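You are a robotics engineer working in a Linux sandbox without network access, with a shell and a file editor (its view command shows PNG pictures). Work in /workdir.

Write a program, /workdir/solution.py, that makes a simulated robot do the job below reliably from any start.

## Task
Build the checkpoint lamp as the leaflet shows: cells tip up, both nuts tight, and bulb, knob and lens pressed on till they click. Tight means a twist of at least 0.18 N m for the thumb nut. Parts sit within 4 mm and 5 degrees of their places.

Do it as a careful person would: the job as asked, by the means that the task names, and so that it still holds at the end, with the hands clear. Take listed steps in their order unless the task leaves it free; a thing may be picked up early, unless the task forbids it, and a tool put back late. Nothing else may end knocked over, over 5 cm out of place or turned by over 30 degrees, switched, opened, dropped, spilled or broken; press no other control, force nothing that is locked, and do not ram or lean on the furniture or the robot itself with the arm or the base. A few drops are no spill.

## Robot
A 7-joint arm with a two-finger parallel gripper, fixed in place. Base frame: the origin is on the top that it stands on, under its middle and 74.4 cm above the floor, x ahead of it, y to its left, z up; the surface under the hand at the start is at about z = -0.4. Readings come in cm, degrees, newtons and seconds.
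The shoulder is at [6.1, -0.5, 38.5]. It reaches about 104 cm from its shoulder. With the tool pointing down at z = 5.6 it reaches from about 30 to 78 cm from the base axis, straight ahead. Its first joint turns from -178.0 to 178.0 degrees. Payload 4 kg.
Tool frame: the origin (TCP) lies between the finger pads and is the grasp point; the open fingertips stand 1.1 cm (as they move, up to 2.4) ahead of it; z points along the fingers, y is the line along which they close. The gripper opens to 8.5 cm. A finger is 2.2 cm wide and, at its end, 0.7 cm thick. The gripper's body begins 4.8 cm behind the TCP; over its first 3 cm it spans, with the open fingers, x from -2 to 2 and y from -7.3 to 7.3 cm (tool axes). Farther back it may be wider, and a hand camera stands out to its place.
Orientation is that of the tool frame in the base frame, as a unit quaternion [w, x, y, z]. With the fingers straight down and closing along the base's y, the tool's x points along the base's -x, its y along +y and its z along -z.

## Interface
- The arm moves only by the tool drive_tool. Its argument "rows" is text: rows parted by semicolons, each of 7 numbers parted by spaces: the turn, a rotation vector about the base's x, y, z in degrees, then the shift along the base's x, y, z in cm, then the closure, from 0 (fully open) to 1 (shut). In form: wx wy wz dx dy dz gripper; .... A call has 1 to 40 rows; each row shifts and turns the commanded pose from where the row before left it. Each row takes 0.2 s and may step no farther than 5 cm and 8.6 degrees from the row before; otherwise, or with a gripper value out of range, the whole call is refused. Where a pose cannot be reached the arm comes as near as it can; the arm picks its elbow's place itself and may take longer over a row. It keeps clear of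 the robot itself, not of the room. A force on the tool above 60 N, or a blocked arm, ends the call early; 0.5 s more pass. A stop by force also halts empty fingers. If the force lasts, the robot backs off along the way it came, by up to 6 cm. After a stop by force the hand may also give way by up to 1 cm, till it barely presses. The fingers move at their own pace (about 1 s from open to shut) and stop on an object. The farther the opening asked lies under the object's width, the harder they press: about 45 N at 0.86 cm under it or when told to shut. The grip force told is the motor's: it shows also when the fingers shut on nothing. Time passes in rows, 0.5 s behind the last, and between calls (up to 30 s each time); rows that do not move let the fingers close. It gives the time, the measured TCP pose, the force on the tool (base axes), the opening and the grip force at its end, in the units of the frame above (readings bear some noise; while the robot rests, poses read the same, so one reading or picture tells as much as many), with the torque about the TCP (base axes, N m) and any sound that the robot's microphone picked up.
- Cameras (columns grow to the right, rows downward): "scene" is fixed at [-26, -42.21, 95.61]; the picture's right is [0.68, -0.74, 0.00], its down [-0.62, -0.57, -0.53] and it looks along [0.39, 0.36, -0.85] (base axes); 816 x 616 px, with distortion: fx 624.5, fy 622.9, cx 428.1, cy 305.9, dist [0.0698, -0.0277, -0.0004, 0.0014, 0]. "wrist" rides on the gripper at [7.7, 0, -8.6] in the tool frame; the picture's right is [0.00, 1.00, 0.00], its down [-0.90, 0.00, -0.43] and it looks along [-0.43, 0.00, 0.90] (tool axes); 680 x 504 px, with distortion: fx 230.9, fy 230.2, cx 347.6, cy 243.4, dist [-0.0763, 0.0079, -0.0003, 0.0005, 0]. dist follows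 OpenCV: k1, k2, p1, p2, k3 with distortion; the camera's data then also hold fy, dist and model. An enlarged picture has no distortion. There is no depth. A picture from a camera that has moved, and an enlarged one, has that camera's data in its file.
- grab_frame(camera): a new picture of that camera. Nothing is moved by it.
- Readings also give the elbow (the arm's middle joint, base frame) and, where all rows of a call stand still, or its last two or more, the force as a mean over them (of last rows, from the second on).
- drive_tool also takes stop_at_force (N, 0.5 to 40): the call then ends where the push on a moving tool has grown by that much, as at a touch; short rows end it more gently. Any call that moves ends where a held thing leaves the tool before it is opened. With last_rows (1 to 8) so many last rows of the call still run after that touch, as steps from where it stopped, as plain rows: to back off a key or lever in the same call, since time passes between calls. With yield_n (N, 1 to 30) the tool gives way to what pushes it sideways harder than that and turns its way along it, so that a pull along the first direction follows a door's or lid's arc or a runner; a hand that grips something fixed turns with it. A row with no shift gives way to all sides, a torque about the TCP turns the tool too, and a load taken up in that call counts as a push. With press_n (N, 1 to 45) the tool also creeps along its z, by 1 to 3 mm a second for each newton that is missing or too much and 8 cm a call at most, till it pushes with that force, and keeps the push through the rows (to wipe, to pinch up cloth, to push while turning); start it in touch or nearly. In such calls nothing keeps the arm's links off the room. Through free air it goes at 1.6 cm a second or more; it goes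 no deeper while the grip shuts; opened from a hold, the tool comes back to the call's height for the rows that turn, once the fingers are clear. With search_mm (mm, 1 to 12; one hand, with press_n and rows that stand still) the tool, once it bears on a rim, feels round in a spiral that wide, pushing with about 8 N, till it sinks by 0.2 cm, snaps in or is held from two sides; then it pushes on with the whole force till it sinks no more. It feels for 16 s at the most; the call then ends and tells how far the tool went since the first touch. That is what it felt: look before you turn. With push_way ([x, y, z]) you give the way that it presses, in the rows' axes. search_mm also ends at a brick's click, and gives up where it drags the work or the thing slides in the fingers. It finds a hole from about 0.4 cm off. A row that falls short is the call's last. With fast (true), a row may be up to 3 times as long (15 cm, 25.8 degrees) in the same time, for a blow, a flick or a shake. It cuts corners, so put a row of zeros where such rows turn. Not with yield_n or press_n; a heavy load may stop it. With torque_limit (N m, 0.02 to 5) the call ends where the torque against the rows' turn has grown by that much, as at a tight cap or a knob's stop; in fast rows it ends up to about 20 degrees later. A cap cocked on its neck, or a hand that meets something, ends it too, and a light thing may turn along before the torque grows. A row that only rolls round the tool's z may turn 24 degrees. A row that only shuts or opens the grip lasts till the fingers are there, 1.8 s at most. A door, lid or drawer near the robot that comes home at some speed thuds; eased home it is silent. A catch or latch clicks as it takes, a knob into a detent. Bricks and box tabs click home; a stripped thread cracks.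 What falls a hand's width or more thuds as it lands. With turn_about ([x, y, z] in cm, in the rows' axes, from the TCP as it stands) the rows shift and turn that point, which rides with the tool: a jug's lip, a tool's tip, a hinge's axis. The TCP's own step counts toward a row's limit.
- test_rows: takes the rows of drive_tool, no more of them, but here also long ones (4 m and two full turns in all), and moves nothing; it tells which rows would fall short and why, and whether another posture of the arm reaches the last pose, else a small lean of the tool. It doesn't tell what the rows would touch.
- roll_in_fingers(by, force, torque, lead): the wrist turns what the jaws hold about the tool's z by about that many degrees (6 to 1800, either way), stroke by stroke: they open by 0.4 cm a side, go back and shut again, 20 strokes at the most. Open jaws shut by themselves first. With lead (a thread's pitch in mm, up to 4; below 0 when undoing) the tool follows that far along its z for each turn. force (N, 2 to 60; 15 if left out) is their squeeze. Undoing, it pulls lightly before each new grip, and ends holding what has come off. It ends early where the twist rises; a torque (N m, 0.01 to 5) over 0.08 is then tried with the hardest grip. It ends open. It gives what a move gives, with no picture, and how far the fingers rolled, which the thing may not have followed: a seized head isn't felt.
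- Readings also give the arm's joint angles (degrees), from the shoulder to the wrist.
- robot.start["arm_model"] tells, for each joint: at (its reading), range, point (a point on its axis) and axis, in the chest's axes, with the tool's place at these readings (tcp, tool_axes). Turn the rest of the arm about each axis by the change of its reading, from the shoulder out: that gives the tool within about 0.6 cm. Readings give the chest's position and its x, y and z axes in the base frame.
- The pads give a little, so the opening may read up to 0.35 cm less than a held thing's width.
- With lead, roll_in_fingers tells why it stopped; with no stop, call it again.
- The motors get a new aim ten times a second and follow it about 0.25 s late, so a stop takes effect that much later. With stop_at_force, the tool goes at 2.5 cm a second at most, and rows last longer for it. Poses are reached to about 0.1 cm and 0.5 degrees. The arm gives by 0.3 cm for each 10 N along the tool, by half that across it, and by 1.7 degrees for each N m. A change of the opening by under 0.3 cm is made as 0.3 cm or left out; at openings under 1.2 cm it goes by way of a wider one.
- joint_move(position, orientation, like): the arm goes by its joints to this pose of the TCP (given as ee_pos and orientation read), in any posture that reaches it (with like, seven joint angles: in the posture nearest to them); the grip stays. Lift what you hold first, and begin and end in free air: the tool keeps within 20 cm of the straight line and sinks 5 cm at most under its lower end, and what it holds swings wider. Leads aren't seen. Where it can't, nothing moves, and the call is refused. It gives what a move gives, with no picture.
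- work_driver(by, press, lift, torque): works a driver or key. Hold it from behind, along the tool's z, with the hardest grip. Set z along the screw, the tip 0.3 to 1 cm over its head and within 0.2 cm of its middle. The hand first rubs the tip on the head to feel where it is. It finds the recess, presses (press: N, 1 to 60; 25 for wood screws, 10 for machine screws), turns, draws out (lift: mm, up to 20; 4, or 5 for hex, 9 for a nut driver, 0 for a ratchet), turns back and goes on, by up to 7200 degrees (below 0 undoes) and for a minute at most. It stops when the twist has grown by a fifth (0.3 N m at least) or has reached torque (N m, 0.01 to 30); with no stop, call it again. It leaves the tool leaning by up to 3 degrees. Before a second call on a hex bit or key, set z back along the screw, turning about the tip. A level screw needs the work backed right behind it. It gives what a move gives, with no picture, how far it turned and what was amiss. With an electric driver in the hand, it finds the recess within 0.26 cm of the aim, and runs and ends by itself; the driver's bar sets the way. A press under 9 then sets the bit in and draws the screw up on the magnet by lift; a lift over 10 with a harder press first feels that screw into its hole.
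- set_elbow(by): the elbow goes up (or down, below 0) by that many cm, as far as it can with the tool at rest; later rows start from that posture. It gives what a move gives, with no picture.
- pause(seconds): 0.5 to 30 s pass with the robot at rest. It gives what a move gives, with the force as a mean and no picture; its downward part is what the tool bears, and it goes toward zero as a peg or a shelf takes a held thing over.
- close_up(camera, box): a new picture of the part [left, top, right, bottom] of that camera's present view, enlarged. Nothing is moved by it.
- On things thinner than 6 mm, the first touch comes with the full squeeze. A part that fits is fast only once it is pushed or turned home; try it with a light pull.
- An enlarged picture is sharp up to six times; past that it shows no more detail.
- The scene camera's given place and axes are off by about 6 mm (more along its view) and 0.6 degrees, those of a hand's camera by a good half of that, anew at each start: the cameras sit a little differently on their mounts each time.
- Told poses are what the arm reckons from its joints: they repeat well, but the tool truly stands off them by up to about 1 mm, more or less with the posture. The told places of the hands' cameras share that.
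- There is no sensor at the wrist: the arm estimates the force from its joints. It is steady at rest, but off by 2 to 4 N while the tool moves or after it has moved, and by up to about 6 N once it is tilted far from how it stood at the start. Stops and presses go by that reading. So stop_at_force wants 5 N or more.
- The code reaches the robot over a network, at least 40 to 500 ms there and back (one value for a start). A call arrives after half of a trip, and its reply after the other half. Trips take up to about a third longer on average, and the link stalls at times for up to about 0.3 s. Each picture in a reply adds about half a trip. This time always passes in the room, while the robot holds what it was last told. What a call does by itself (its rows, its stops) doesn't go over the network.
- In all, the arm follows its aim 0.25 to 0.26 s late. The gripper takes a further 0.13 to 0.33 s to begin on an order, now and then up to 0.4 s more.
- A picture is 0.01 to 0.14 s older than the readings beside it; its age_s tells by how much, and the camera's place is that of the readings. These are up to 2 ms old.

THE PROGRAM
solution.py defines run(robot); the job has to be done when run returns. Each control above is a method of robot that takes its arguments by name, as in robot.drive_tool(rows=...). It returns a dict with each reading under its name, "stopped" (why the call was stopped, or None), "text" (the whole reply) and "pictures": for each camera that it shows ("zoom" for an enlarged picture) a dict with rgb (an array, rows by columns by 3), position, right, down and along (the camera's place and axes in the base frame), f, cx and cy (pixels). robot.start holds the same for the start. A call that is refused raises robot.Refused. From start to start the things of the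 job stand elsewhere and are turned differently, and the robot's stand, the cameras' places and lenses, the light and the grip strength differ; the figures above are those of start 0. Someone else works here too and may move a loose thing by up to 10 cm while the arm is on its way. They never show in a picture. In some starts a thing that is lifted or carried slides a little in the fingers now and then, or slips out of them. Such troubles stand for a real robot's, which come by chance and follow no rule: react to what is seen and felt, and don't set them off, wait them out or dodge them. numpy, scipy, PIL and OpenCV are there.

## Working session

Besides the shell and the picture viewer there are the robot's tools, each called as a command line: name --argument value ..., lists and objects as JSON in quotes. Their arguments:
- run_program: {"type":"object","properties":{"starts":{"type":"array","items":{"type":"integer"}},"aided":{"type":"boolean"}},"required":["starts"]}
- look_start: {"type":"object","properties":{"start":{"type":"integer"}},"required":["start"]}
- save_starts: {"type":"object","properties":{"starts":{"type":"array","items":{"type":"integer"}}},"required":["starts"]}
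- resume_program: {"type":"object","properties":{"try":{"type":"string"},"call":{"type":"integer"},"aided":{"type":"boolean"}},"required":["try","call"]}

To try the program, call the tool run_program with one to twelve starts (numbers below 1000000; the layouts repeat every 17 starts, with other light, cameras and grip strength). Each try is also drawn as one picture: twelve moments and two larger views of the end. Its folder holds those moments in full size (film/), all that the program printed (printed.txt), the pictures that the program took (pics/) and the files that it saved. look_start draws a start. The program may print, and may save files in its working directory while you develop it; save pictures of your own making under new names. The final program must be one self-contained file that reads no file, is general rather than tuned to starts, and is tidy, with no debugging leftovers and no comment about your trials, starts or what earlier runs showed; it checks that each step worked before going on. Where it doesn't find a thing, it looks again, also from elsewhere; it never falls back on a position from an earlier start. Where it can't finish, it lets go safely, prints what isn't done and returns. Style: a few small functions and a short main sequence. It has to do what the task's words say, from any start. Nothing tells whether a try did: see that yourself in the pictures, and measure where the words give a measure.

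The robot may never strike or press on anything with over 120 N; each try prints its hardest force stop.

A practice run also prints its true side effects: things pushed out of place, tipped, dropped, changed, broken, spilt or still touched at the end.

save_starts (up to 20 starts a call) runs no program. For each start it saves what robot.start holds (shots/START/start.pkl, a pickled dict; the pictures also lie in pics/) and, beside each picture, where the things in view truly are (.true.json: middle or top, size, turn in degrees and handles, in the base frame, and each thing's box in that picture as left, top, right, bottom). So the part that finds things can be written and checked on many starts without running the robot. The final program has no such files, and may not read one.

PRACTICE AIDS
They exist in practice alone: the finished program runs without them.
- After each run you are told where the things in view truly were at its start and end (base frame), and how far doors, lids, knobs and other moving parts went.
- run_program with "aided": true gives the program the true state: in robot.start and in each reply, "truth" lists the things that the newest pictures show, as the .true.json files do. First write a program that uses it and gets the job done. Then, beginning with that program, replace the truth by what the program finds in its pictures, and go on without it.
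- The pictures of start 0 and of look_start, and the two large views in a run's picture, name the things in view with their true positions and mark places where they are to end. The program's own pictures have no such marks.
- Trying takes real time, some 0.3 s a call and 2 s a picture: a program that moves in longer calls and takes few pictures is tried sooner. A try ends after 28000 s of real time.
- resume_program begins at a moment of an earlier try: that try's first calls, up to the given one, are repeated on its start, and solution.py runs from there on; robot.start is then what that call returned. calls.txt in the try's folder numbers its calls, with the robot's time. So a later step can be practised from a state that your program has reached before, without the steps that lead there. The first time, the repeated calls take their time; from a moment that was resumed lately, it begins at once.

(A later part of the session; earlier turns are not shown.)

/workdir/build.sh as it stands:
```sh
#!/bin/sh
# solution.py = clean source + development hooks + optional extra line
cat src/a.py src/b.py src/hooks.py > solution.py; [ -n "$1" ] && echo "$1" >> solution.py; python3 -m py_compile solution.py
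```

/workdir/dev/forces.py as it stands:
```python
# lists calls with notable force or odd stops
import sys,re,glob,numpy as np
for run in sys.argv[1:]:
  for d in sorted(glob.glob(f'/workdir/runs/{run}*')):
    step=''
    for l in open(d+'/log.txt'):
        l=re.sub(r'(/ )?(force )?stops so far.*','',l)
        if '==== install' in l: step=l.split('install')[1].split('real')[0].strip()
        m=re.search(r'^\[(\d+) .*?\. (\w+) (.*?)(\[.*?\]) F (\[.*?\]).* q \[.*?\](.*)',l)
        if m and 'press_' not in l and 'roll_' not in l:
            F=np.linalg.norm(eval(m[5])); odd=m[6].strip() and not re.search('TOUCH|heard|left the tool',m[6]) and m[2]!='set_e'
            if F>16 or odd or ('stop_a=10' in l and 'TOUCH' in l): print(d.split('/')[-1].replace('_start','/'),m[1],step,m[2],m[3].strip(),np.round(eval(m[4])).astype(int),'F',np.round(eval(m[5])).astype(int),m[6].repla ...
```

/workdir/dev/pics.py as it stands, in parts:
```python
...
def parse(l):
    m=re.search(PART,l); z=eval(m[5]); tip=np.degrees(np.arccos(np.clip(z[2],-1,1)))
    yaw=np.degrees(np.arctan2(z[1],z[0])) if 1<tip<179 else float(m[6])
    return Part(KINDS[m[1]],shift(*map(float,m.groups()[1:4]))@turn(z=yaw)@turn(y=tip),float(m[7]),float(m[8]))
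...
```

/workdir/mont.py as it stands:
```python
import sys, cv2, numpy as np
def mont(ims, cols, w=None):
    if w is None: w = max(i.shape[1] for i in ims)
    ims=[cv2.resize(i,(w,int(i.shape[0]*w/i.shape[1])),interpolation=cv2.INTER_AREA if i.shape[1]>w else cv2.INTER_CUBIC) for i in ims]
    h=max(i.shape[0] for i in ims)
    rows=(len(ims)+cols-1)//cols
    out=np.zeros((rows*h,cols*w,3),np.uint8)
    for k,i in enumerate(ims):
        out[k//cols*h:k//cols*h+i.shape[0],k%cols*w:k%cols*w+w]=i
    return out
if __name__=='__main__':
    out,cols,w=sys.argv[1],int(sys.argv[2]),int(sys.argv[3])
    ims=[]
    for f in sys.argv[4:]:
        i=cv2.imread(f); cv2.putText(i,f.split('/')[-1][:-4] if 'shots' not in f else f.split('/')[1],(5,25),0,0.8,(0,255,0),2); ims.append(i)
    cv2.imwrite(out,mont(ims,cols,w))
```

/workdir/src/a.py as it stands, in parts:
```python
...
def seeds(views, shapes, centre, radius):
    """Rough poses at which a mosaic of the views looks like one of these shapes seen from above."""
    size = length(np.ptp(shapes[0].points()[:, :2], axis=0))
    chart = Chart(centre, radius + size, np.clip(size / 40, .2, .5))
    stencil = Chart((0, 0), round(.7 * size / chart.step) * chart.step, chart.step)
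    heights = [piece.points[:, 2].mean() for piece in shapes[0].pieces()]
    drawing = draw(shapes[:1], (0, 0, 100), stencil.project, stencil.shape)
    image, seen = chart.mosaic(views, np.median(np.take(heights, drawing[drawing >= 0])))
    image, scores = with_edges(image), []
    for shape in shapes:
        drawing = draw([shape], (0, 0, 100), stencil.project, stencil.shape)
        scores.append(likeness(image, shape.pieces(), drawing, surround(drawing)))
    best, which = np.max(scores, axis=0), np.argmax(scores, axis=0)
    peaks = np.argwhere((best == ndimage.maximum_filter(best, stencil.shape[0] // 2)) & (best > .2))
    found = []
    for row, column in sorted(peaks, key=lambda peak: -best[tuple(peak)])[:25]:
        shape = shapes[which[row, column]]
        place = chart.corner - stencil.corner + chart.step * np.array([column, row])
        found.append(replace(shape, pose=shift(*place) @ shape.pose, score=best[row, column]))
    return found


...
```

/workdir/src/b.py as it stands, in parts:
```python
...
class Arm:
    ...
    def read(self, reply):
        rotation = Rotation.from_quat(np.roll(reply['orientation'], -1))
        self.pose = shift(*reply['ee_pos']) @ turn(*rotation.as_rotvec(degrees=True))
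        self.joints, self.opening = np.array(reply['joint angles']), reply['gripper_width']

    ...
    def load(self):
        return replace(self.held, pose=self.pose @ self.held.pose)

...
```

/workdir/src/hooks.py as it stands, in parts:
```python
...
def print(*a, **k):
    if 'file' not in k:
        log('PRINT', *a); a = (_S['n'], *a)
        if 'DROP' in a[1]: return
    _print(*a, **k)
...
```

```bash
cd /workdir
cat src/a.py src/b.py > /tmp/clean.py; awk 'length>120{print FILENAME": "FNR": "length}' /tmp/clean.py; python3 -m pyflakes /tmp/clean.py 2>&1 | head; python3 - <<'E'
import ast,re
src=open('/tmp/clean.py').read()
t=ast.parse(src)
names=set()
for n in ast.walk(t):
    if isinstance(n,(ast.FunctionDef,ast.ClassDef)): names.add(n.name)
    if isinstance(n,ast.Name) and isinstance(n.ctx,ast.Store): names.add(n.id)
    if isinstance(n,ast.Attribute) and isinstance(n.ctx,ast.Store): names.add(n.attr)
for n in sorted(names):
    if len(re.findall(r'\b'+n+r'\b',src))<2: print('once',n)
for f in ast.walk(t):
    if isinstance(f,ast.FunctionDef):
        st={n.id for n in ast.walk(f) if isinstance(n,ast.Name) and isinstance(n.ctx,ast.Store)}|{a.arg for a in f.args.args}
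        ld={n.id for n in ast.walk(f) if isinstance(n,ast.Name) and isinstance(n.ctx,ast.Load)}
        u=st-ld-{'_','self'}
        if u: print(f.name,u)
        if f.end_lineno-f.lineno>26: print('long',f.name,f.end_lineno-f.lineno)
E
ls runs | tail -5
```

```text
python3.13: No module named pyflakes
once PITCH
once ROLL
once run
seeds {'seen'}
long pick 27
034_start345
034_start347
034_start351
034_start352
035_start344
```

```bash
cd /workdir && sed -i 's/image, seen = chart.mosaic(views, np.median/image, _ = chart.mosaic(views, np.median/' src/a.py && grep -n "chart.mosaic" src/a.py && ./build.sh
```

```text
409:    image, _ = chart.mosaic(views, np.median(np.take(heights, drawing[drawing >= 0])))
```

run_program --starts '[357,358,359,360,363,366,367,369,371,372]' --aided false

```text
start 357: the program ran to its end; ended at 1552 s after 607 calls; force stops 0; side effects: none; picture: runs/036_start357/film.png
truly, at the start (base frame, cm): lamp base middle [27.7, -8.7, 4.3], turned -108.0 degrees; lamp cell middle [14.2, -32.8, 2.4], turned -26.0 degrees; lamp cell middle [33.2, -48.2, 2.4], turned -16.0 degrees; lamp cell middle [32.6, -26.6, 2.4], turned 71.0 degrees; lamp cell middle [19.9, -23.8, 2.4], turned -54.0 degrees; lamp cover middle [39.9, 19.9, 2.3], turned -133.0 degrees; reflector ring middle [20.6, 35.7, 0.5], turned 48.0 degrees; thumb nut middle [14.2, 12.0, 0.4], turned -17.0 degrees; thumb nut middle [18.9, 20.2, 0.4], turned 76.0 degrees; plug-in bulb middle [1.6, -27.9, 0.6], turned 34.0 degrees; amber lens middle [23.9, -34.7, 4.3], turned 117.0 degrees; switch knob middle [41.6, 2.4, 0.4], turned -164.0 degrees; leaflet middle [51.9, -17.6, 12.4], turned -97.0 degrees; bulb block middle [19.9, -45.3, 0.6], turned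 -98.0 degrees
truly, at the end (base frame, cm): lamp base middle [29.8, -9.3, 4.3], turned -110.0 degrees; lamp cover middle [29.7, -9.5, 7.0], turned 70.0 degrees; thumb nut middle [32.4, -2.2, 8.3], turned -178.0 degrees; thumb nut middle [27.2, -16.4, 8.3], turned -128.0 degrees; amber lens middle [29.7, -9.5, 12.2], turned 157.0 degrees; switch knob middle [35.3, -6.0, 8.3], turned -175.0 degrees; leaflet middle [51.9, -17.6, 12.4], turned -97.0 degrees
607 The lamp is built.

start 358: the program ran to its end; ended at 1456 s after 608 calls; force stops 0; side effects: none; picture: runs/036_start358/film.png
truly, at the start (base frame, cm): lamp base middle [35.7, 0.7, 4.3], turned 76.0 degrees; lamp cell middle [43.6, -16.9, 2.5], turned -148.0 degrees; lamp cell middle [27.2, -20.4, 2.5], turned -128.0 degrees; lamp cell middle [37.9, -16.0, 2.5], turned -156.0 degrees; lamp cell middle [48.1, -26.7, 2.5], turned 176.0 degrees; lamp cover middle [39.4, 37.3, 2.4], turned 164.0 degrees; reflector ring middle [12.2, 44.4, 0.5], turned 137.0 degrees; thumb nut middle [14.4, 12.7, 0.4], turned 160.0 degrees; thumb nut middle [20.6, 14.3, 0.4], turned -8.0 degrees; plug-in bulb middle [29.9, -29.0, 0.7], turned -10.0 degrees; switch knob middle [32.2, 16.9, 0.5], turned 16.0 degrees; battery pack middle [38.2, 56.8, 4.0], turned -89.0 degrees; battery pack middle [32.8, 56.8, 4.0], turned -89.0 degrees; stub aerial middle [21.0, 54.0, 4.1], turned -89.0 degrees; battery pack middle [38.1, 64.9, 4.0], turned -89.0 degrees; battery block middle [35.4, 60.8, 0.5], turned -89.0 degrees
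truly, at the end (base frame, cm): lamp base middle [35.7, 0.7, 4.3], turned 76.0 degrees; lamp cover middle [35.8, 0.7, 7.0], turned 77.0 degrees; thumb nut middle [37.5, 7.9, 8.2], turned 146.0 degrees; thumb nut middle [34.0, -6.5, 8.2], turned -128.0 degrees; amber lens middle [35.8, 0.7, 12.2], turned 83.0 degrees; switch knob middle [40.9, 4.8, 8.3], turned 122.0 degrees; leaflet middle [57.9, 6.7, 12.5], turned -89.0 degrees
509 knob: it is no longer where it was seen
607 The lamp is built.

start 359: the program ran to its end; ended at 1267 s after 560 calls; force stops 0; side effects: none; picture: runs/036_start359/film.png
truly, at the start (base frame, cm): lamp base middle [39.2, 0.2, 4.0], turned -32.0 degrees; lamp cell middle [56.2, 3.4, 2.1], turned 15.0 degrees; lamp cell middle [62.1, -17.7, 2.1], turned -68.0 degrees; lamp cell middle [51.3, 8.8, 2.1], turned -135.0 degrees; lamp cell middle [60.9, -1.1, 2.1], turned 14.0 degrees; lamp cover middle [25.0, 34.1, 2.0], turned -21.0 degrees; reflector ring middle [7.6, 28.7, 0.2], turned -136.0 degrees; thumb nut middle [42.1, 17.6, 0.1], turned -166.0 degrees; thumb nut middle [16.0, 3.8, 0.1], turned 87.0 degrees; plug-in bulb middle [54.0, -17.5, 0.4], turned -94.0 degrees; amber lens middle [53.1, -40.4, 4.0], turned -45.0 degrees; switch knob middle [37.2, 23.5, 0.1], turned 77.0 degrees; battery pack middle [8.2, 45.9, 3.8], turned -43.0 degrees; battery pack middle [4.4, 41.9, 3.8], turned -43.0 degrees; leaflet middle [64.9, 18.0, 12.1], turned -44.0 degrees; battery pack middle [2.2, 51.6, 3.8], turned -43.0 degrees
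truly, at the end (base frame, cm): lamp base middle [39.2, 0.2, 4.0], turned -32.0 degrees; lamp cover middle [39.3, 0.2, 6.7], turned -32.0 degrees; thumb nut middle [32.9, 4.2, 7.9], turned 99.0 degrees; thumb nut middle [45.5, -3.8, 7.9], turned -110.0 degrees; amber lens middle [39.3, 0.2, 11.8], turned -8.0 degrees; switch knob middle [41.5, -5.9, 8.0], turned -115.0 degrees
382 reflector ring: it slipped out of the fingers
560 The lamp is built.

start 360: the program ran to its end; ended at 1413 s after 541 calls; force stops 0; side effects: none; picture: runs/036_start360/film.png
truly, at the start (base frame, cm): lamp base middle [35.7, 35.0, 4.4], turned 94.0 degrees; lamp cell middle [21.6, 0.3, 2.5], turned -160.0 degrees; lamp cell middle [22.6, 9.0, 2.5], turned -100.0 degrees; lamp cell middle [39.3, 11.8, 2.5], turned 90.0 degrees; lamp cell middle [21.4, 17.1, 2.5], turned -147.0 degrees; lamp cover middle [41.7, 72.5, 2.4], turned 114.0 degrees; reflector ring middle [16.6, 65.0, 0.5], turned 166.0 degrees; thumb nut middle [14.4, 42.8, 0.4], turned -53.0 degrees; thumb nut middle [36.5, 51.4, 0.4], turned 12.0 degrees; plug-in bulb middle [28.3, 18.1, 0.7], turned 20.0 degrees; amber lens middle [49.7, 0.8, 4.4], turned 75.0 degrees; switch knob middle [19.5, 40.4, 0.4], turned -49.0 degrees
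truly, at the end (base frame, cm): lamp base middle [35.7, 35.1, 4.4], turned 94.0 degrees; lamp cover middle [35.8, 35.0, 7.2], turned 94.0 degrees; thumb nut middle [35.2, 42.7, 8.5], turned 50.0 degrees; thumb nut middle [36.3, 27.4, 8.5], turned 156.0 degrees; amber lens middle [35.8, 35.0, 12.5], turned 130.0 degrees; switch knob middle [39.5, 40.6, 8.5], turned 18.0 degrees; bulb block middle [30.5, 0.5, 2.5], turned -87.0 degrees
538 The lamp is built.

start 363: the program ran to its end; ended at 1314 s after 545 calls; force stops 0; side effects: none; picture: runs/036_start363/film.png
truly, at the start (base frame, cm): lamp base middle [35.2, 31.2, 3.9], turned 107.0 degrees; lamp cell middle [52.3, 7.4, 2.0], turned 112.0 degrees; lamp cell middle [15.7, 20.4, 2.0], turned 84.0 degrees; lamp cell middle [13.5, 27.1, 2.0], turned 14.0 degrees; lamp cell middle [21.0, 7.4, 2.0], turned 84.0 degrees; lamp cover middle [43.7, 71.0, 1.9], turned 138.0 degrees; reflector ring middle [14.1, 70.1, 0.0], turned -51.0 degrees; thumb nut middle [17.4, 44.2, -0.1], turned -69.0 degrees; thumb nut middle [21.9, 57.5, -0.1], turned -130.0 degrees; plug-in bulb middle [45.3, -12.2, 0.2], turned 80.0 degrees; amber lens middle [42.1, 4.6, 3.9], turned 163.0 degrees; switch knob middle [24.5, 51.0, 0.0], turned 31.0 degrees; leaflet middle [57.6, 35.6, 13.3], turned -90.0 degrees; bulb block middle [31.0, -2.0, 0.2], turned -87.0 degrees
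truly, at the end (base frame, cm): lamp base middle [35.2, 31.2, 3.9], turned 107.0 degrees; lamp cover middle [35.2, 31.2, 6.6], turned 107.0 degrees; thumb nut middle [37.4, 24.0, 7.8], turned -112.0 degrees; thumb nut middle [33.0, 38.4, 7.8], turned 169.0 degrees; amber lens middle [35.2, 31.2, 11.8], turned -161.0 degrees; switch knob middle [37.6, 37.4, 7.9], turned 28.0 degrees; bulb block middle [31.0, -2.0, 0.2], turned -87.0 degrees
544 The lamp is built.

start 366: the program ran to its end; ended at 1356 s after 551 calls; force stops 0; side effects: none; picture: runs/036_start366/film.png
truly, at the start (base frame, cm): lamp base middle [31.2, 4.6, 4.3], turned -104.0 degrees; lamp cell middle [41.8, -28.3, 2.3], turned 53.0 degrees; lamp cell middle [22.1, -38.4, 2.3], turned 99.0 degrees; lamp cell middle [37.3, -19.6, 2.3], turned -20.0 degrees; lamp cover middle [45.8, 26.7, 2.2], turned -103.0 degrees; reflector ring middle [25.6, 40.6, 0.3], turned 168.0 degrees; thumb nut middle [42.8, 5.7, 0.2], turned 14.0 degrees; thumb nut middle [25.0, 28.4, 0.2], turned 78.0 degrees; plug-in bulb middle [35.3, -26.1, 0.5], turned 125.0 degrees; amber lens middle [17.7, -14.6, 4.3], turned -127.0 degrees; switch knob middle [16.8, 20.4, 0.2], turned 122.0 degrees; leaflet middle [58.1, -2.8, 13.0], turned -105.0 degrees
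truly, at the end (base frame, cm): lamp base middle [33.2, 4.2, 4.3], turned -95.0 degrees; lamp cover middle [33.3, 4.3, 7.1], turned 84.0 degrees; thumb nut middle [34.0, 11.9, 8.3], turned 120.0 degrees; thumb nut middle [32.5, -3.5, 8.3], turned 87.0 degrees; amber lens middle [33.3, 4.3, 12.4], turned -53.0 degrees; switch knob middle [37.9, 9.2, 8.4], turned 136.0 degrees; leaflet middle [58.1, -2.8, 13.0], turned -105.0 degrees
551 The lamp is built.

start 367: the program ran to its end; ended at 1263 s after 559 calls; force stops 0; side effects: none; picture: runs/036_start367/film.png
truly, at the start (base frame, cm): lamp base middle [29.7, 27.3, 4.8], turned -28.0 degrees; lamp cell middle [26.4, 11.2, 2.8], turned -127.0 degrees; lamp cell middle [22.9, 3.3, 2.8], turned 107.0 degrees; lamp cell middle [31.1, 0.8, 2.8], turned -58.0 degrees; lamp cell middle [47.5, -11.8, 2.8], turned -81.0 degrees; lamp cover middle [37.1, 53.8, 2.7], turned -89.0 degrees; reflector ring middle [16.6, 52.3, 0.8], turned 30.0 degrees; thumb nut middle [48.6, 59.3, 0.7], turned 76.0 degrees; thumb nut middle [26.9, 44.9, 0.7], turned -78.0 degrees; plug-in bulb middle [42.9, -2.1, 1.0], turned 64.0 degrees; amber lens middle [39.4, 7.9, 4.8], turned -176.0 degrees; switch knob middle [24.9, 53.9, 0.7], turned -151.0 degrees; leaflet middle [58.4, 28.7, 12.9], turned -88.0 degrees; bulb block middle [30.7, -9.4, 1.0], turned -89.0 degrees
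truly, at the end (base frame, cm): lamp base middle [30.0, 27.3, 4.8], turned -28.0 degrees; lamp cover middle [30.0, 27.4, 7.6], turned -28.0 degrees; thumb nut middle [23.2, 31.0, 8.8], turned -172.0 degrees; thumb nut middle [36.8, 23.6, 8.8], turned 37.0 degrees; amber lens middle [30.0, 27.4, 12.9], turned -115.0 degrees; switch knob middle [32.7, 21.2, 8.9], turned -140.0 degrees; bulb block middle [30.7, -9.4, 1.0], turned -89.0 degrees
118 cell: it is no longer where it was seen
557 The lamp is built.

start 369: the program ran to its end; ended at 1371 s after 589 calls; force stops 0; side effects: none; picture: runs/036_start369/film.png
truly, at the start (base frame, cm): lamp base middle [32.4, -14.7, 4.7], turned -96.0 degrees; lamp cell middle [18.9, -37.2, 2.8], turned -162.0 degrees; lamp cell middle [36.6, -48.5, 2.8], turned -148.0 degrees; lamp cell middle [15.1, -26.6, 2.8], turned 157.0 degrees; lamp cell middle [17.5, -20.6, 2.8], turned -11.0 degrees; lamp cover middle [43.0, 20.1, 2.7], turned -22.0 degrees; reflector ring middle [15.9, 25.5, 0.7], turned -36.0 degrees; thumb nut middle [17.3, -13.9, 0.6], turned 91.0 degrees; thumb nut middle [35.1, 6.5, 0.6], turned 164.0 degrees; plug-in bulb middle [2.4, -27.0, 0.9], turned 123.0 degrees; amber lens middle [27.9, -40.7, 4.7], turned -13.0 degrees; switch knob middle [24.7, 21.0, 0.7], turned 0.0 degrees; bulb block middle [17.5, -49.3, 0.9], turned -102.0 degrees; leaflet middle [53.1, -19.8, 14.2], turned -103.0 degrees
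truly, at the end (base frame, cm): lamp base middle [32.4, -14.7, 4.7], turned -96.0 degrees; lamp cover middle [32.4, -14.6, 7.5], turned -96.0 degrees; thumb nut middle [31.6, -22.4, 8.8], turned -49.0 degrees; thumb nut middle [33.3, -6.9, 8.8], turned 17.0 degrees; amber lens middle [32.4, -14.6, 12.9], turned 16.0 degrees; switch knob middle [27.7, -19.5, 8.8], turned -151.0 degrees; leaflet middle [53.1, -19.8, 14.2], turned -103.0 degrees
589 The lamp is built.

start 371: the program ran to its end; ended at 1277 s after 518 calls; force stops 0; side effects: none; picture: runs/036_start371/film.png
truly, at the start (base frame, cm): lamp base middle [16.7, -23.1, 4.3], turned 52.0 degrees; lamp cell middle [-7.2, -44.9, 2.4], turned 160.0 degrees; lamp cell middle [-4.9, -24.9, 2.4], turned -68.0 degrees; lamp cell middle [8.7, -60.9, 2.4], turned -104.0 degrees; lamp cell middle [-12.0, -41.8, 2.4], turned 114.0 degrees; lamp cover middle [39.9, -12.3, 2.3], turned -38.0 degrees; reflector ring middle [33.3, 12.9, 0.4], turned -114.0 degrees; thumb nut middle [26.0, -31.1, 0.3], turned -5.0 degrees; thumb nut middle [45.2, 1.3, 0.3], turned 91.0 degrees; plug-in bulb middle [9.2, -69.6, 0.6], turned -73.0 degrees; amber lens middle [3.7, -39.0, 4.3], turned -34.0 degrees; switch knob middle [5.3, -18.2, 0.3], turned -4.0 degrees; leaflet middle [35.2, -46.0, 12.9], turned -130.0 degrees; bulb block middle [-9.7, -53.2, 0.6], turned -130.0 degrees
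truly, at the end (base frame, cm): lamp base middle [19.3, -24.8, 4.3], turned 43.0 degrees; lamp cover middle [19.3, -24.8, 7.1], turned 43.0 degrees; thumb nut middle [24.9, -19.5, 8.3], turned -110.0 degrees; thumb nut middle [13.7, -30.0, 8.3], turned -95.0 degrees; amber lens middle [19.3, -24.8, 12.4], turned -10.0 degrees; switch knob middle [26.0, -24.2, 8.4], turned 119.0 degrees; stub aerial middle [41.9, 18.5, 3.8], turned -130.0 degrees; battery pack middle [52.6, 12.8, 3.7], turned -130.0 degrees; battery pack middle [56.6, 9.5, 3.7], turned -130.0 degrees; stub aerial middle [44.6, 21.8, 3.8], turned -130.0 degrees
518 The lamp is built.

start 372: the program ran to its end; ended at 1306 s after 566 calls; force stops 0; side effects: none; picture: runs/036_start372/film.png
truly, at the start (base frame, cm): lamp base middle [40.0, 27.7, 4.4], turned 10.0 degrees; lamp cell middle [63.8, 52.4, 2.5], turned 140.0 degrees; lamp cell middle [74.2, 40.4, 2.5], turned 70.0 degrees; lamp cell middle [63.7, 42.1, 2.5], turned 124.0 degrees; lamp cell middle [50.3, 42.4, 2.5], turned -52.0 degrees; lamp cover middle [12.2, 36.1, 2.4], turned 5.0 degrees; reflector ring middle [16.2, 21.9, 0.5], turned 165.0 degrees; thumb nut middle [37.4, 10.3, 0.4], turned 165.0 degrees; thumb nut middle [-4.1, 29.7, 0.4], turned 117.0 degrees; plug-in bulb middle [58.1, 29.5, 0.7], turned 59.0 degrees; amber lens middle [62.7, 18.5, 4.4], turned -24.0 degrees; switch knob middle [43.3, 43.2, 0.5], turned 59.0 degrees; leaflet middle [36.8, 56.9, 12.1], turned 11.0 degrees; battery pack middle [-15.4, 36.5, 4.0], turned 5.0 degrees; battery pack middle [-15.0, 31.2, 4.0], turned 5.0 degrees
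truly, at the end (base frame, cm): lamp base middle [40.0, 27.7, 4.4], turned 10.0 degrees; lamp cover middle [40.1, 27.7, 7.1], turned 10.0 degrees; thumb nut middle [32.7, 26.4, 8.3], turned 173.0 degrees; thumb nut middle [47.4, 29.0, 8.3], turned 128.0 degrees; amber lens middle [40.1, 27.7, 12.2], turned -5.0 degrees; switch knob middle [45.8, 24.6, 8.4], turned 107.0 degrees
227 thumb nut: it is no longer where it was seen
561 The lamp is built.
```

View /workdir/runs/036_start372/film.png

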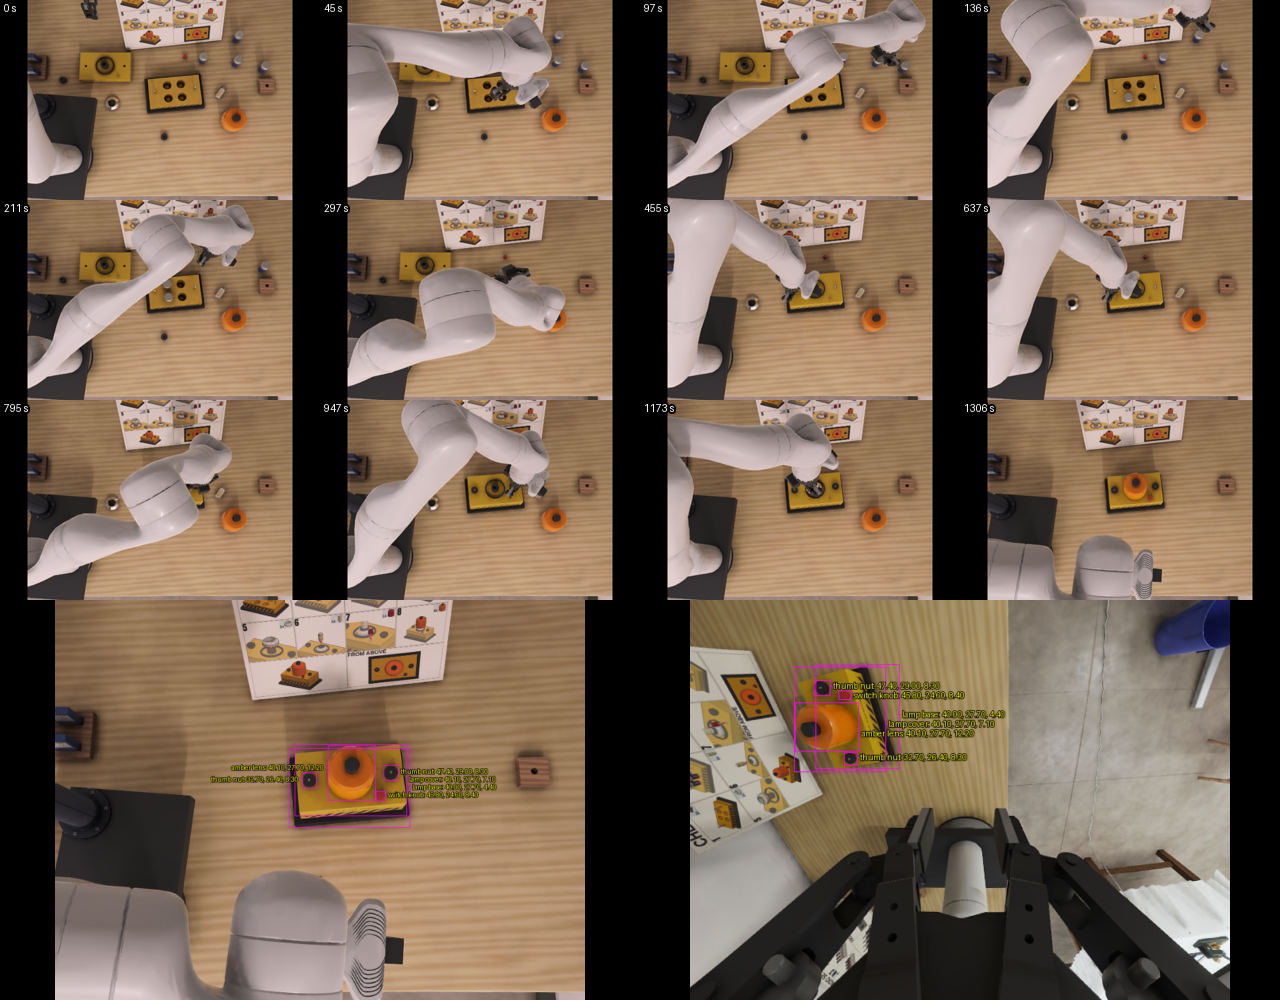

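```bash
cd /workdir; python3 dev/forces.py 036 | tail -20; for s in 357 358 359 360 363 366 367 369 371 372; do echo -n "$s: "; grep -o "heard:[^/]*" runs/036_start$s/log.txt | sort | uniq -c | tr '\n' ';' | cut -c1-260; echo; grep -c "torque asked" runs/036_start$s/log.txt; done
```

```text
036/357 61  drive 14 stop_a=30 [29 -9  5] F [-19   6  -1]  
036/357 62  drive 8 stop_a=30 [ 30 -10   5] F [-24  10   4]  
357:       2 heard: snap;      1 heard: snap ;

2
358:       3 heard: snap;

2
359:       3 heard: snap;      1 heard: thud ;

2
360:       3 heard: snap;

2
363:       3 heard: snap;

2
366:       3 heard: snap;

2
367:       2 heard: snap;      1 heard: snap ;

2
369:       3 heard: snap;

2
371:       2 heard: snap;      1 heard: snap ;

2
372:       2 heard: snap;      1 heard: snap ;

2
```

```bash
cd /workdir && grep -l Traceback runs/0[2-3]*/log.txt; cat dev/mkresume.py; ls runs/034_start342/state*; grep -n "PRINT\|LOCATED" runs/034_start342/log.txt | tail -22 | cut -c1-170
```

```text
runs/020_start105/log.txt
runs/020_start108/log.txt
runs/020_start112/log.txt
runs/020_start118/log.txt
import sys,pickle,glob,zlib,base64,numpy as np
d,n,step=sys.argv[1:4]; st=pickle.load(open(f'/workdir/runs/{d}/state{int(n):04d}.pkl','rb')); st['wooden']=st['wooden']//32*32+16
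print(f'''
import zlib as _z, base64 as _64
_st = _pk.loads(_z.decompress(_64.b64decode({base64.b64encode(zlib.compress(pickle.dumps(st),9))!r})))
def _restore(b):
    K = {{k.name: k for k in (BASE, COVER, CELL, NUT, RING, BULB, KNOB, LENS)}}; t = b.table
    b.mount[:] = _st['mount']; b.scale = _st['scale']; t.level = _st['level']
    b.lamp = [Part(K[n], p, b.scale) for n, p in _st['lamp']]; b.home = b.lamp[0].pose
    b.arm.robot.start['pictures'] = b.arm.robot.grab_frame(camera='wrist')['pictures']
    b.arm.closure = 1 - b.arm.opening / FULL_OPENING
    t.wooden = _st['wooden'] / 255; t.bare = np.unpackbits(_st['bare'])[:801 * 801].reshape(801, 801) > 0
    for side in (-25, 0, 25): b.travel(from_polar(side, 28, 45)); b.wide_views()
    {"b.arm.lost[%s] = np.array([%s, %s, 0.])" % tuple(sys.argv[4:7]) if len(sys.argv)>4 else ""}
_run2 = run
def run(robot):
    global STEPS
    if robot.start['clock'] > 1: STEPS = [('restore', _restore)] + STEPS[{step}:]
    _run2(robot)
''')
runs/034_start342/state0041.pkl
runs/034_start342/state0066.pkl
runs/034_start342/state0101.pkl
runs/034_start342/state0127.pkl
runs/034_start342/state0169.pkl
runs/034_start342/state0192.pkl
runs/034_start342/state0222.pkl
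runs/034_start342/state0246.pkl
runs/034_start342/state0292.pkl
runs/034_start342/state0364.pkl
runs/034_start342/state0448.pkl
runs/034_start342/state0472.pkl
runs/034_start342/state0486.pkl
runs/034_start342/state0500.pkl
runs/034_start342/state0514.pkl
runs/034_start342/state0528.pkl
runs/034_start342/state0542.pkl
runs/034_start342/state0556.pkl
runs/034_start342/state0570.pkl
runs/034_start342/state0584.pkl
runs/034_start342/state0591.pkl
runs/034_start342/state0644.pkl
runs/034_start342/state0688.pkl
runs/034_start342/state0708.pkl
runs/034_start342/state0731.pkl
runs/034_start342/state0769.pkl
runs/034_start342/state0791.pkl
runs/034_start342/state0828.pkl
718:[577 1381s]   LOCATED reflector ring tipped 180 score 0.27 true reflector ring tilt 180 off [0.08 0.16 0.36]
722:[577 1381s] PRINT reflector ring: the hand cannot get at it
737:[591 1416s]   LOCATED reflector ring tipped 180 score 0.29 true reflector ring tilt 180 off [0.07 0.13 0.36]
741:[591 1416s] PRINT reflector ring: the hand cannot get at it
742:[591 1416s] PRINT GAVE UP reflector ring
751:[599 1434s]   LOCATED bulb tipped 90 score 0.51 true plug-in bulb tilt 90 off [ 0.09 -0.1  -0.15]
782:[626 1487s]   LOCATED bulb tipped 90 score 0.55 true plug-in bulb tilt 90 off [ 0.02 -0.16 -0.15]
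800:[637 1512s] PRINT bulb: DROP
815:[651 1541s]   LOCATED bulb tipped 90 score 0.54 true plug-in bulb tilt 90 off [ 0.   -0.16 -0.05]
874:[695 1616s]   LOCATED knob tipped 0 score 0.60 true switch knob tilt 0 off [-0.01 -0.06 -0.11]
885:[700 1627s] PRINT knob: it is no longer where it was seen
901:[715 1648s]   LOCATED knob tipped 0 score 0.64 true switch knob tilt 0 off [ 0.03 -0.03 -0.11]
917:[725 1666s] PRINT knob: DROP
937:[745 1705s]   LOCATED knob tipped 0 score 0.74 true switch knob tilt 0 off [ 0.    0.03 -0.  ]
980:[775 1750s]   LOCATED lens tipped 0 score 0.49 true amber lens tilt 0 off [ 0.01 -0.11 -0.08]
994:[784 1763s] PRINT lens: DROP
1009:[798 1792s]   LOCATED lens tipped 141 score 0.40 true amber lens tilt 141 off [ 0.46 -0.73 -0.92]
1035:[818 1841s] PRINT lens: the hand met something beside it
1053:[835 1875s]   LOCATED lens tipped 141 score 0.43 true amber lens tilt 141 off [ 0.43 -0.75 -0.92]
1091:[870 1956s]   LOCATED lens tipped 90 score 0.47 true amber lens tilt 90 off [-0.78  0.87 -0.17]
1127:[903 2034s]   LOCATED lens tipped 0 score 0.57 true amber lens tilt 0 off [ 0.08 -0.09 -0.08]
1176:[939 2087s] PRINT The lamp is built.
```

```bash
cd /workdir && ./build.sh && python3 dev/mkresume.py 034_start342 472 9 RING 3 28 >> solution.py && cat >> solution.py <<'E'
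STEPS = STEPS[:10]
E
python3 -m py_compile solution.py
```

```text
(no output)
```

resume_program --try "034_start342" --call 472 --aided true

```text
start 342: the program ran to its end; ended at 1245 s after 78 calls; force stops 0; side effects: none; picture: runs/037_start342/film.png
truly, at the start (base frame, cm): lamp base middle [39.2, 0.2, 4.0], turned -32.0 degrees; lamp cell middle [56.2, 3.4, 2.1], turned 15.0 degrees; lamp cell middle [62.1, -17.8, 2.1], turned -68.0 degrees; lamp cell middle [51.3, 8.8, 2.1], turned -135.0 degrees; lamp cell middle [60.9, -1.1, 2.1], turned 14.0 degrees; lamp cover middle [25.0, 34.1, 2.0], turned -21.0 degrees; reflector ring middle [7.6, 28.7, 0.2], turned -136.0 degrees; thumb nut middle [42.1, 17.5, 0.1], turned -166.0 degrees; thumb nut middle [16.0, 3.8, 0.1], turned 87.0 degrees; plug-in bulb middle [54.0, -17.5, 0.4], turned -94.0 degrees; amber lens middle [53.1, -40.4, 4.0], turned -45.0 degrees; switch knob middle [37.2, 23.5, 0.1], turned 77.0 degrees; leaflet middle [64.9, 17.9, 12.1], turned -44.0 degrees
truly, at the end (base frame, cm): lamp base middle [39.2, 0.1, 4.0], turned -32.0 degrees; lamp cell middle [56.2, 3.4, 2.1], turned 15.0 degrees; lamp cell middle [57.5, 8.6, 0.9], turned -92.0 degrees; lamp cover middle [39.1, 0.1, 6.7], turned -32.0 degrees; reflector ring middle [39.1, 0.1, 8.0], turned 131.0 degrees; thumb nut middle [32.9, 4.1, 8.2], turned -87.0 degrees; thumb nut middle [45.5, -3.8, 8.2], turned 64.0 degrees; plug-in bulb middle [53.4, -16.8, 0.3], turned -157.0 degrees; amber lens middle [53.1, -40.4, 4.0], turned -45.0 degrees; switch knob middle [37.2, 23.5, 0.1], turned 77.0 degrees
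76 The lamp is built.
```

```bash
cd /workdir && cat src/drops.py; grep -n "PRINT\|LOCATED\|cheapest" runs/037_start342/log.txt | cut -c1-170
```

```text
# ---- dev only: let each kind fall once from a lift, shorten the rest
_fetch, _todo = fetch, {CELL: 2, COVER: 1, NUT: 2, RING: 1, BULB: 1, KNOB: 1, LENS: 1}
def fetch(bench, kind, spot):
    r = _fetch(bench, kind, spot)
    if _todo[kind] and _S.get('last') != (kind, spot):
        _todo[kind] -= 1; _S['last'] = (kind, spot); arm = bench.arm
        arm.go(within_reach(shift(z=8) @ arm.pose)); arm.closure = 1 - (arm.opening + 1.2) / FULL_OPENING
        arm.lost[kind], arm.held = arm.pose[:3, 3], None
        arm.drive([(0, 0, 0, 0, 0, 1.8)] * 4)
        raise Failed('DROP')
    return r
def _short(bench):
    arm = bench.arm; w, arm.held = arm.opening, None; arm.call('roll_in_fingers', by=700, force=15, torque=.3, lead=2.5); arm.open_to(w + FINGER_ROOM)
STEPS = [(*s[:-1], _short) if s[-1] is screw_tight else s for k, s in enumerate(STEPS) if k not in (3, 4)]
_persist = persist
def persist(bench, name, *a):
    ok = _persist(bench, name, *a)
    if not ok: print('GAVE UP', name)
    return ok or name in ('cell', 'thumb nut', 'reflector ring', 'bulb', 'knob')
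12:[18 1139s]   LOCATED reflector ring tipped 180 score 0.28 true reflector ring tilt 180 off [0.08 0.14 0.36]
14:[18 1139s] cheapest -> none
15:[18 1139s] cheapest -> <plan 77.9 [97.0, 29.0, 2.0, -8.0, 18.0, 23.0] [52.0, 32.0, 2.0, 2.0, 20.0, -7.0]>
47:[48 1202s]   LOCATED reflector ring tipped 0 score 0.34 true reflector ring tilt 180 off [ 0.01 -0.06 -0.48]
49:[48 1202s] cheapest -> <plan 0.3 [52.0, 33.0, 2.0, -0.0, 0.0, -2.0] [0.0, 33.0, 10.0, -0.0, -0.0, 17.0]>
50:[48 1202s] cheapest -> <plan 8.0 [52.0, 33.0, 2.0, -0.0, 0.0, -2.0] [52.0, 32.0, 2.0, -0.0, 0.0, -7.0]>
88:[76 1245s] PRINT The lamp is built.
```

```bash
cd /workdir; ls runs/037_start342/fit*ring* runs/036_start359/fit*ring*; python3 mont.py m.png 4 400 runs/037_start342/fit*ring* runs/036_start359/fit*ring*; grep -n "ring" runs/036_start359/log.txt | cut -c1-190
```

```text
runs/036_start359/fit0376_ring.jpg
runs/036_start359/fit0400_ring.jpg
runs/036_start359/fit0419_ring.jpg
runs/037_start342/fit0023_ring.jpg
runs/037_start342/fit0053_ring.jpg
runs/037_start342/fit0074_ring.jpg
437:[364 928s] ==== install reflector ring real 1141 cpu 70
438:[364 928s] find_loose reflector ring -> <reflector ring [ 7.61 28.7  -0.55] z[0.0, 0.0, 1.0] yaw0.0 s0.932 sc0.38>
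443:[372 938s] find_loose reflector ring -> <reflector ring [ 7.56 28.69 -0.55] z[0.0, 0.0, 1.0] yaw0.0 s0.932 sc0.49>
444:[372 938s] locate reflector ring -> <reflector ring [ 7.56 28.69 -0.55] z[0.0, 0.0, 1.0] yaw0.0 s0.932 sc0.49>
451:[376 948s]   fit <reflector ring [ 7.55 28.71 -0.55] z[0.0, 0.0, 1.0] yaw0.0 s0.932 sc0.94> d [ 0.    0.    0.   -0.01  0.02  0.  ] 
452:[376 948s]   measure reflector ring score 0.53
462:[382 960s] PRINT reflector ring: it slipped out of the fingers
470:[389 969s] ==== install reflector ring real 1178 cpu 76
471:[389 969s] find_loose reflector ring -> <reflector ring [20.01 26.44 -0.55] z[0.0, 0.0, 1.0] yaw0.0 s0.932 sc0.54>
475:[396 990s] find_loose reflector ring -> <reflector ring [19.99 26.5  -0.55] z[0.0, 0.0, 1.0] yaw0.0 s0.932 sc0.50>
476:[396 990s] locate reflector ring -> <reflector ring [19.99 26.5  -0.55] z[0.0, 0.0, 1.0] yaw0.0 s0.932 sc0.50>
483:[400 1002s]   fit <reflector ring [20.04 26.54 -0.55] z[0.0, 0.0, 1.0] yaw0.0 s0.932 sc0.94> d [0.   0.   0.   0.05 0.04 0.  ] 
484:[400 1002s]   measure reflector ring score 0.61
508:[419 1031s]   fit <reflector ring [39.18  0.25  7.12] z[0.0, 0.0, 1.0] yaw-51.7 s0.932 sc0.78> d [ 0.    0.    0.   -0.05  0.05  0.  ] 
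509:[419 1031s]   measure reflector ring score 0.62
```

View /workdir/m.png

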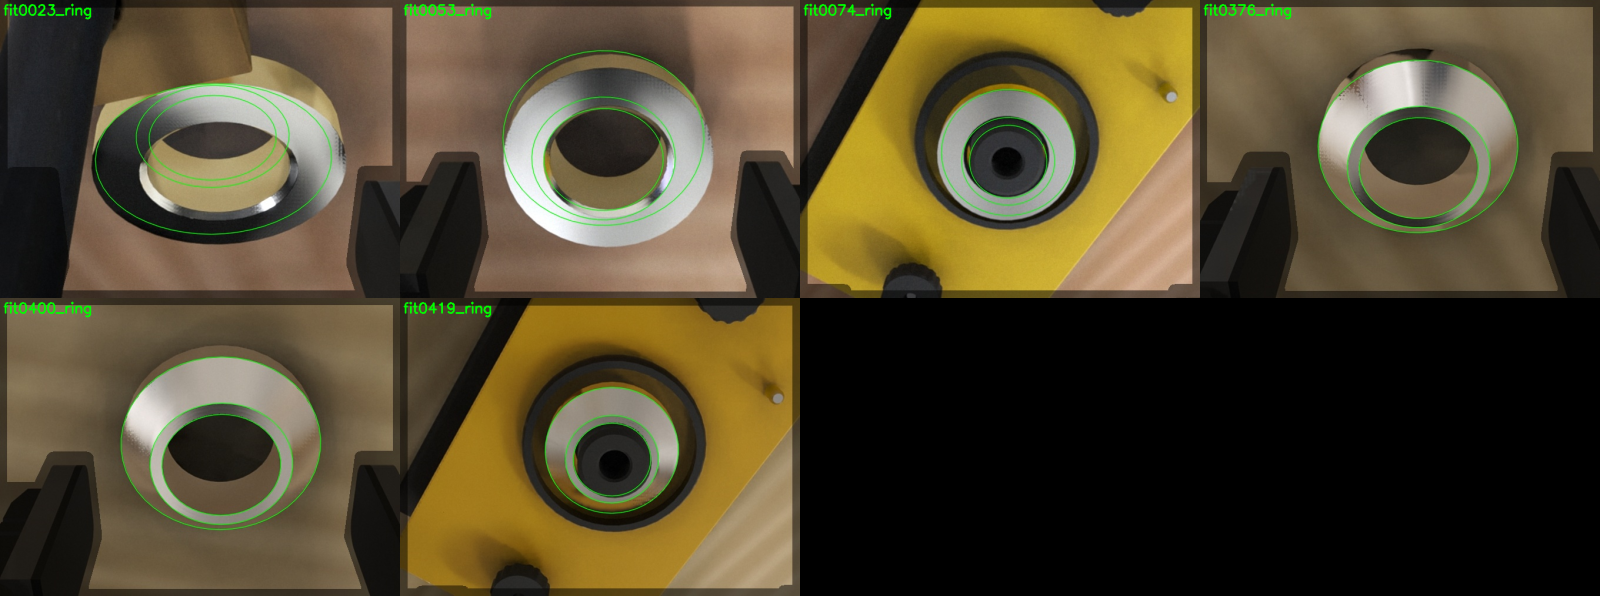

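```bash
cd /workdir && python3 - <<'E'
import json,glob,collections
c=collections.defaultdict(collections.Counter); n=set()
for f in glob.glob('shots/*/pics/*scene*.true.json'):
    d=json.load(open(f)); n.add(f.split('/')[1])
    L=d if isinstance(d,list) else d.get('things',d.get('truth'))
    for t in L: c[t['name']][round(t.get('tilt',0) or 0)]+=1
print(len(n))
for k,v in c.items(): print(k,dict(v))
E
cat dev/pics.py; ls runs/037_start342/view* | head -30; grep -h "LOCATED reflector ring" runs/0[23]*/log.txt | grep -v "tipped 0 .*tilt \(0\|None\)" | cut -c1-140 | head -30
```

```text
35
lamp base {0: 35}
lamp cell {0: 135}
lamp cover {0: 35}
reflector ring {0: 35}
thumb nut {0: 67}
plug-in bulb {90: 34}
amber lens {0: 35}
switch knob {0: 34}
leaflet {0: 28}
bulb block {90: 2, 0: 9, 180: 2}
stub aerial {0: 3}
battery pack {0: 7}
battery block {0: 1}
# loads a try's own zoom pictures by log call number
exec(open('/workdir/dev/fallen.py').read())
def state_at(d,n):
    fs=sorted(glob.glob(f'/workdir/runs/{d}/state*.pkl')); return bench_from(d,max([0]+[k for k,f in enumerate(fs) if int(f[-8:-4])<=n]))
def zooms(d):
    ns=[int(l.split()[0]) for l in open(f'/workdir/runs/{d}/calls.txt') if 'close_up' in l]
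    return dict(zip(ns,sorted(glob.glob(f'/workdir/runs/{d}/pics/*_zoom.png'),key=lambda f:int(os.path.basename(f).split('_')[0]))))
def pic(f,mount,opening=4):
    p=json.load(open(f[:-3]+'json')); p['rgb']=cv2.imread(f)[...,::-1]; v=View(p,mount); v.rgb=p['rgb']
    for box in hand_boxes(opening)[:10]: v.hide(moved(v.told@inverse(CAMERA),corners(box)))
    return v
def overlay(v,part,z=1):
    im=np.uint8(255*(cv2.resize(np.ascontiguousarray(v.rgb[...,::-1]),None,fx=z,fy=z,interpolation=cv2.INTER_CUBIC)/255)**.6)
    for p in part.pieces(): cv2.polylines(im,[np.int32(cv2.convexHull(np.float32((v.project(p.points)+.5)*z-.5))*16)],True,(0,255,0),1,cv2.LINE_AA,4)
    return im
PART=r'<([a-z ]+) \[\s*(\S+)\s+(\S+)\s+([-\d.]+)\s*\] z(\[.*?\]) yaw(\S+) s(\S+) sc(\S+)>'
def parse(l):
    m=re.search(PART,l); z=eval(m[5]); tip=np.degrees(np.arccos(np.clip(z[2],-1,1)))
    yaw=np.degrees(np.arctan2(z[1],z[0])) if 1<tip<179 else float(m[6])
    return Part(KINDS[m[1]],shift(*map(float,m.groups()[1:4]))@turn(z=yaw)@turn(y=tip),float(m[7]),float(m[8]))
def callno(l): return int(l[1:].split()[0])
runs/037_start342/view0014.pkl
runs/037_start342/view0015.pkl
runs/037_start342/view0017.pkl
runs/037_start342/view0018.pkl
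runs/037_start342/view0023.pkl
runs/037_start342/view0041.pkl
runs/037_start342/view0042.pkl
runs/037_start342/view0044.pkl
runs/037_start342/view0045.pkl
runs/037_start342/view0047.pkl
runs/037_start342/view0048.pkl
runs/037_start342/view0053.pkl
runs/037_start342/view0061.pkl
runs/037_start342/view0072.pkl
runs/037_start342/view0074.pkl
[479 1136s]   LOCATED reflector ring tipped 180 score 0.26 true reflector ring tilt 180 off [0.05 0.16 0.36]
[493 1172s]   LOCATED reflector ring tipped 180 score 0.28 true reflector ring tilt 180 off [0.08 0.13 0.36]
[507 1208s]   LOCATED reflector ring tipped 180 score 0.26 true reflector ring tilt 180 off [0.05 0.14 0.36]
[521 1243s]   LOCATED reflector ring tipped 180 score 0.27 true reflector ring tilt 180 off [0.05 0.15 0.36]
[535 1279s]   LOCATED reflector ring tipped 180 score 0.25 true reflector ring tilt 180 off [0.02 0.14 0.36]
[549 1313s]   LOCATED reflector ring tipped 180 score 0.28 true reflector ring tilt 180 off [0.05 0.12 0.36]
[563 1346s]   LOCATED reflector ring tipped 180 score 0.27 true reflector ring tilt 180 off [0.07 0.15 0.36]
[577 1381s]   LOCATED reflector ring tipped 180 score 0.27 true reflector ring tilt 180 off [0.08 0.16 0.36]
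[591 1416s]   LOCATED reflector ring tipped 180 score 0.29 true reflector ring tilt 180 off [0.07 0.13 0.36]
[18 1139s]   LOCATED reflector ring tipped 180 score 0.28 true reflector ring tilt 180 off [0.08 0.14 0.36]
[48 1202s]   LOCATED reflector ring tipped 0 score 0.34 true reflector ring tilt 180 off [ 0.01 -0.06 -0.48]
```

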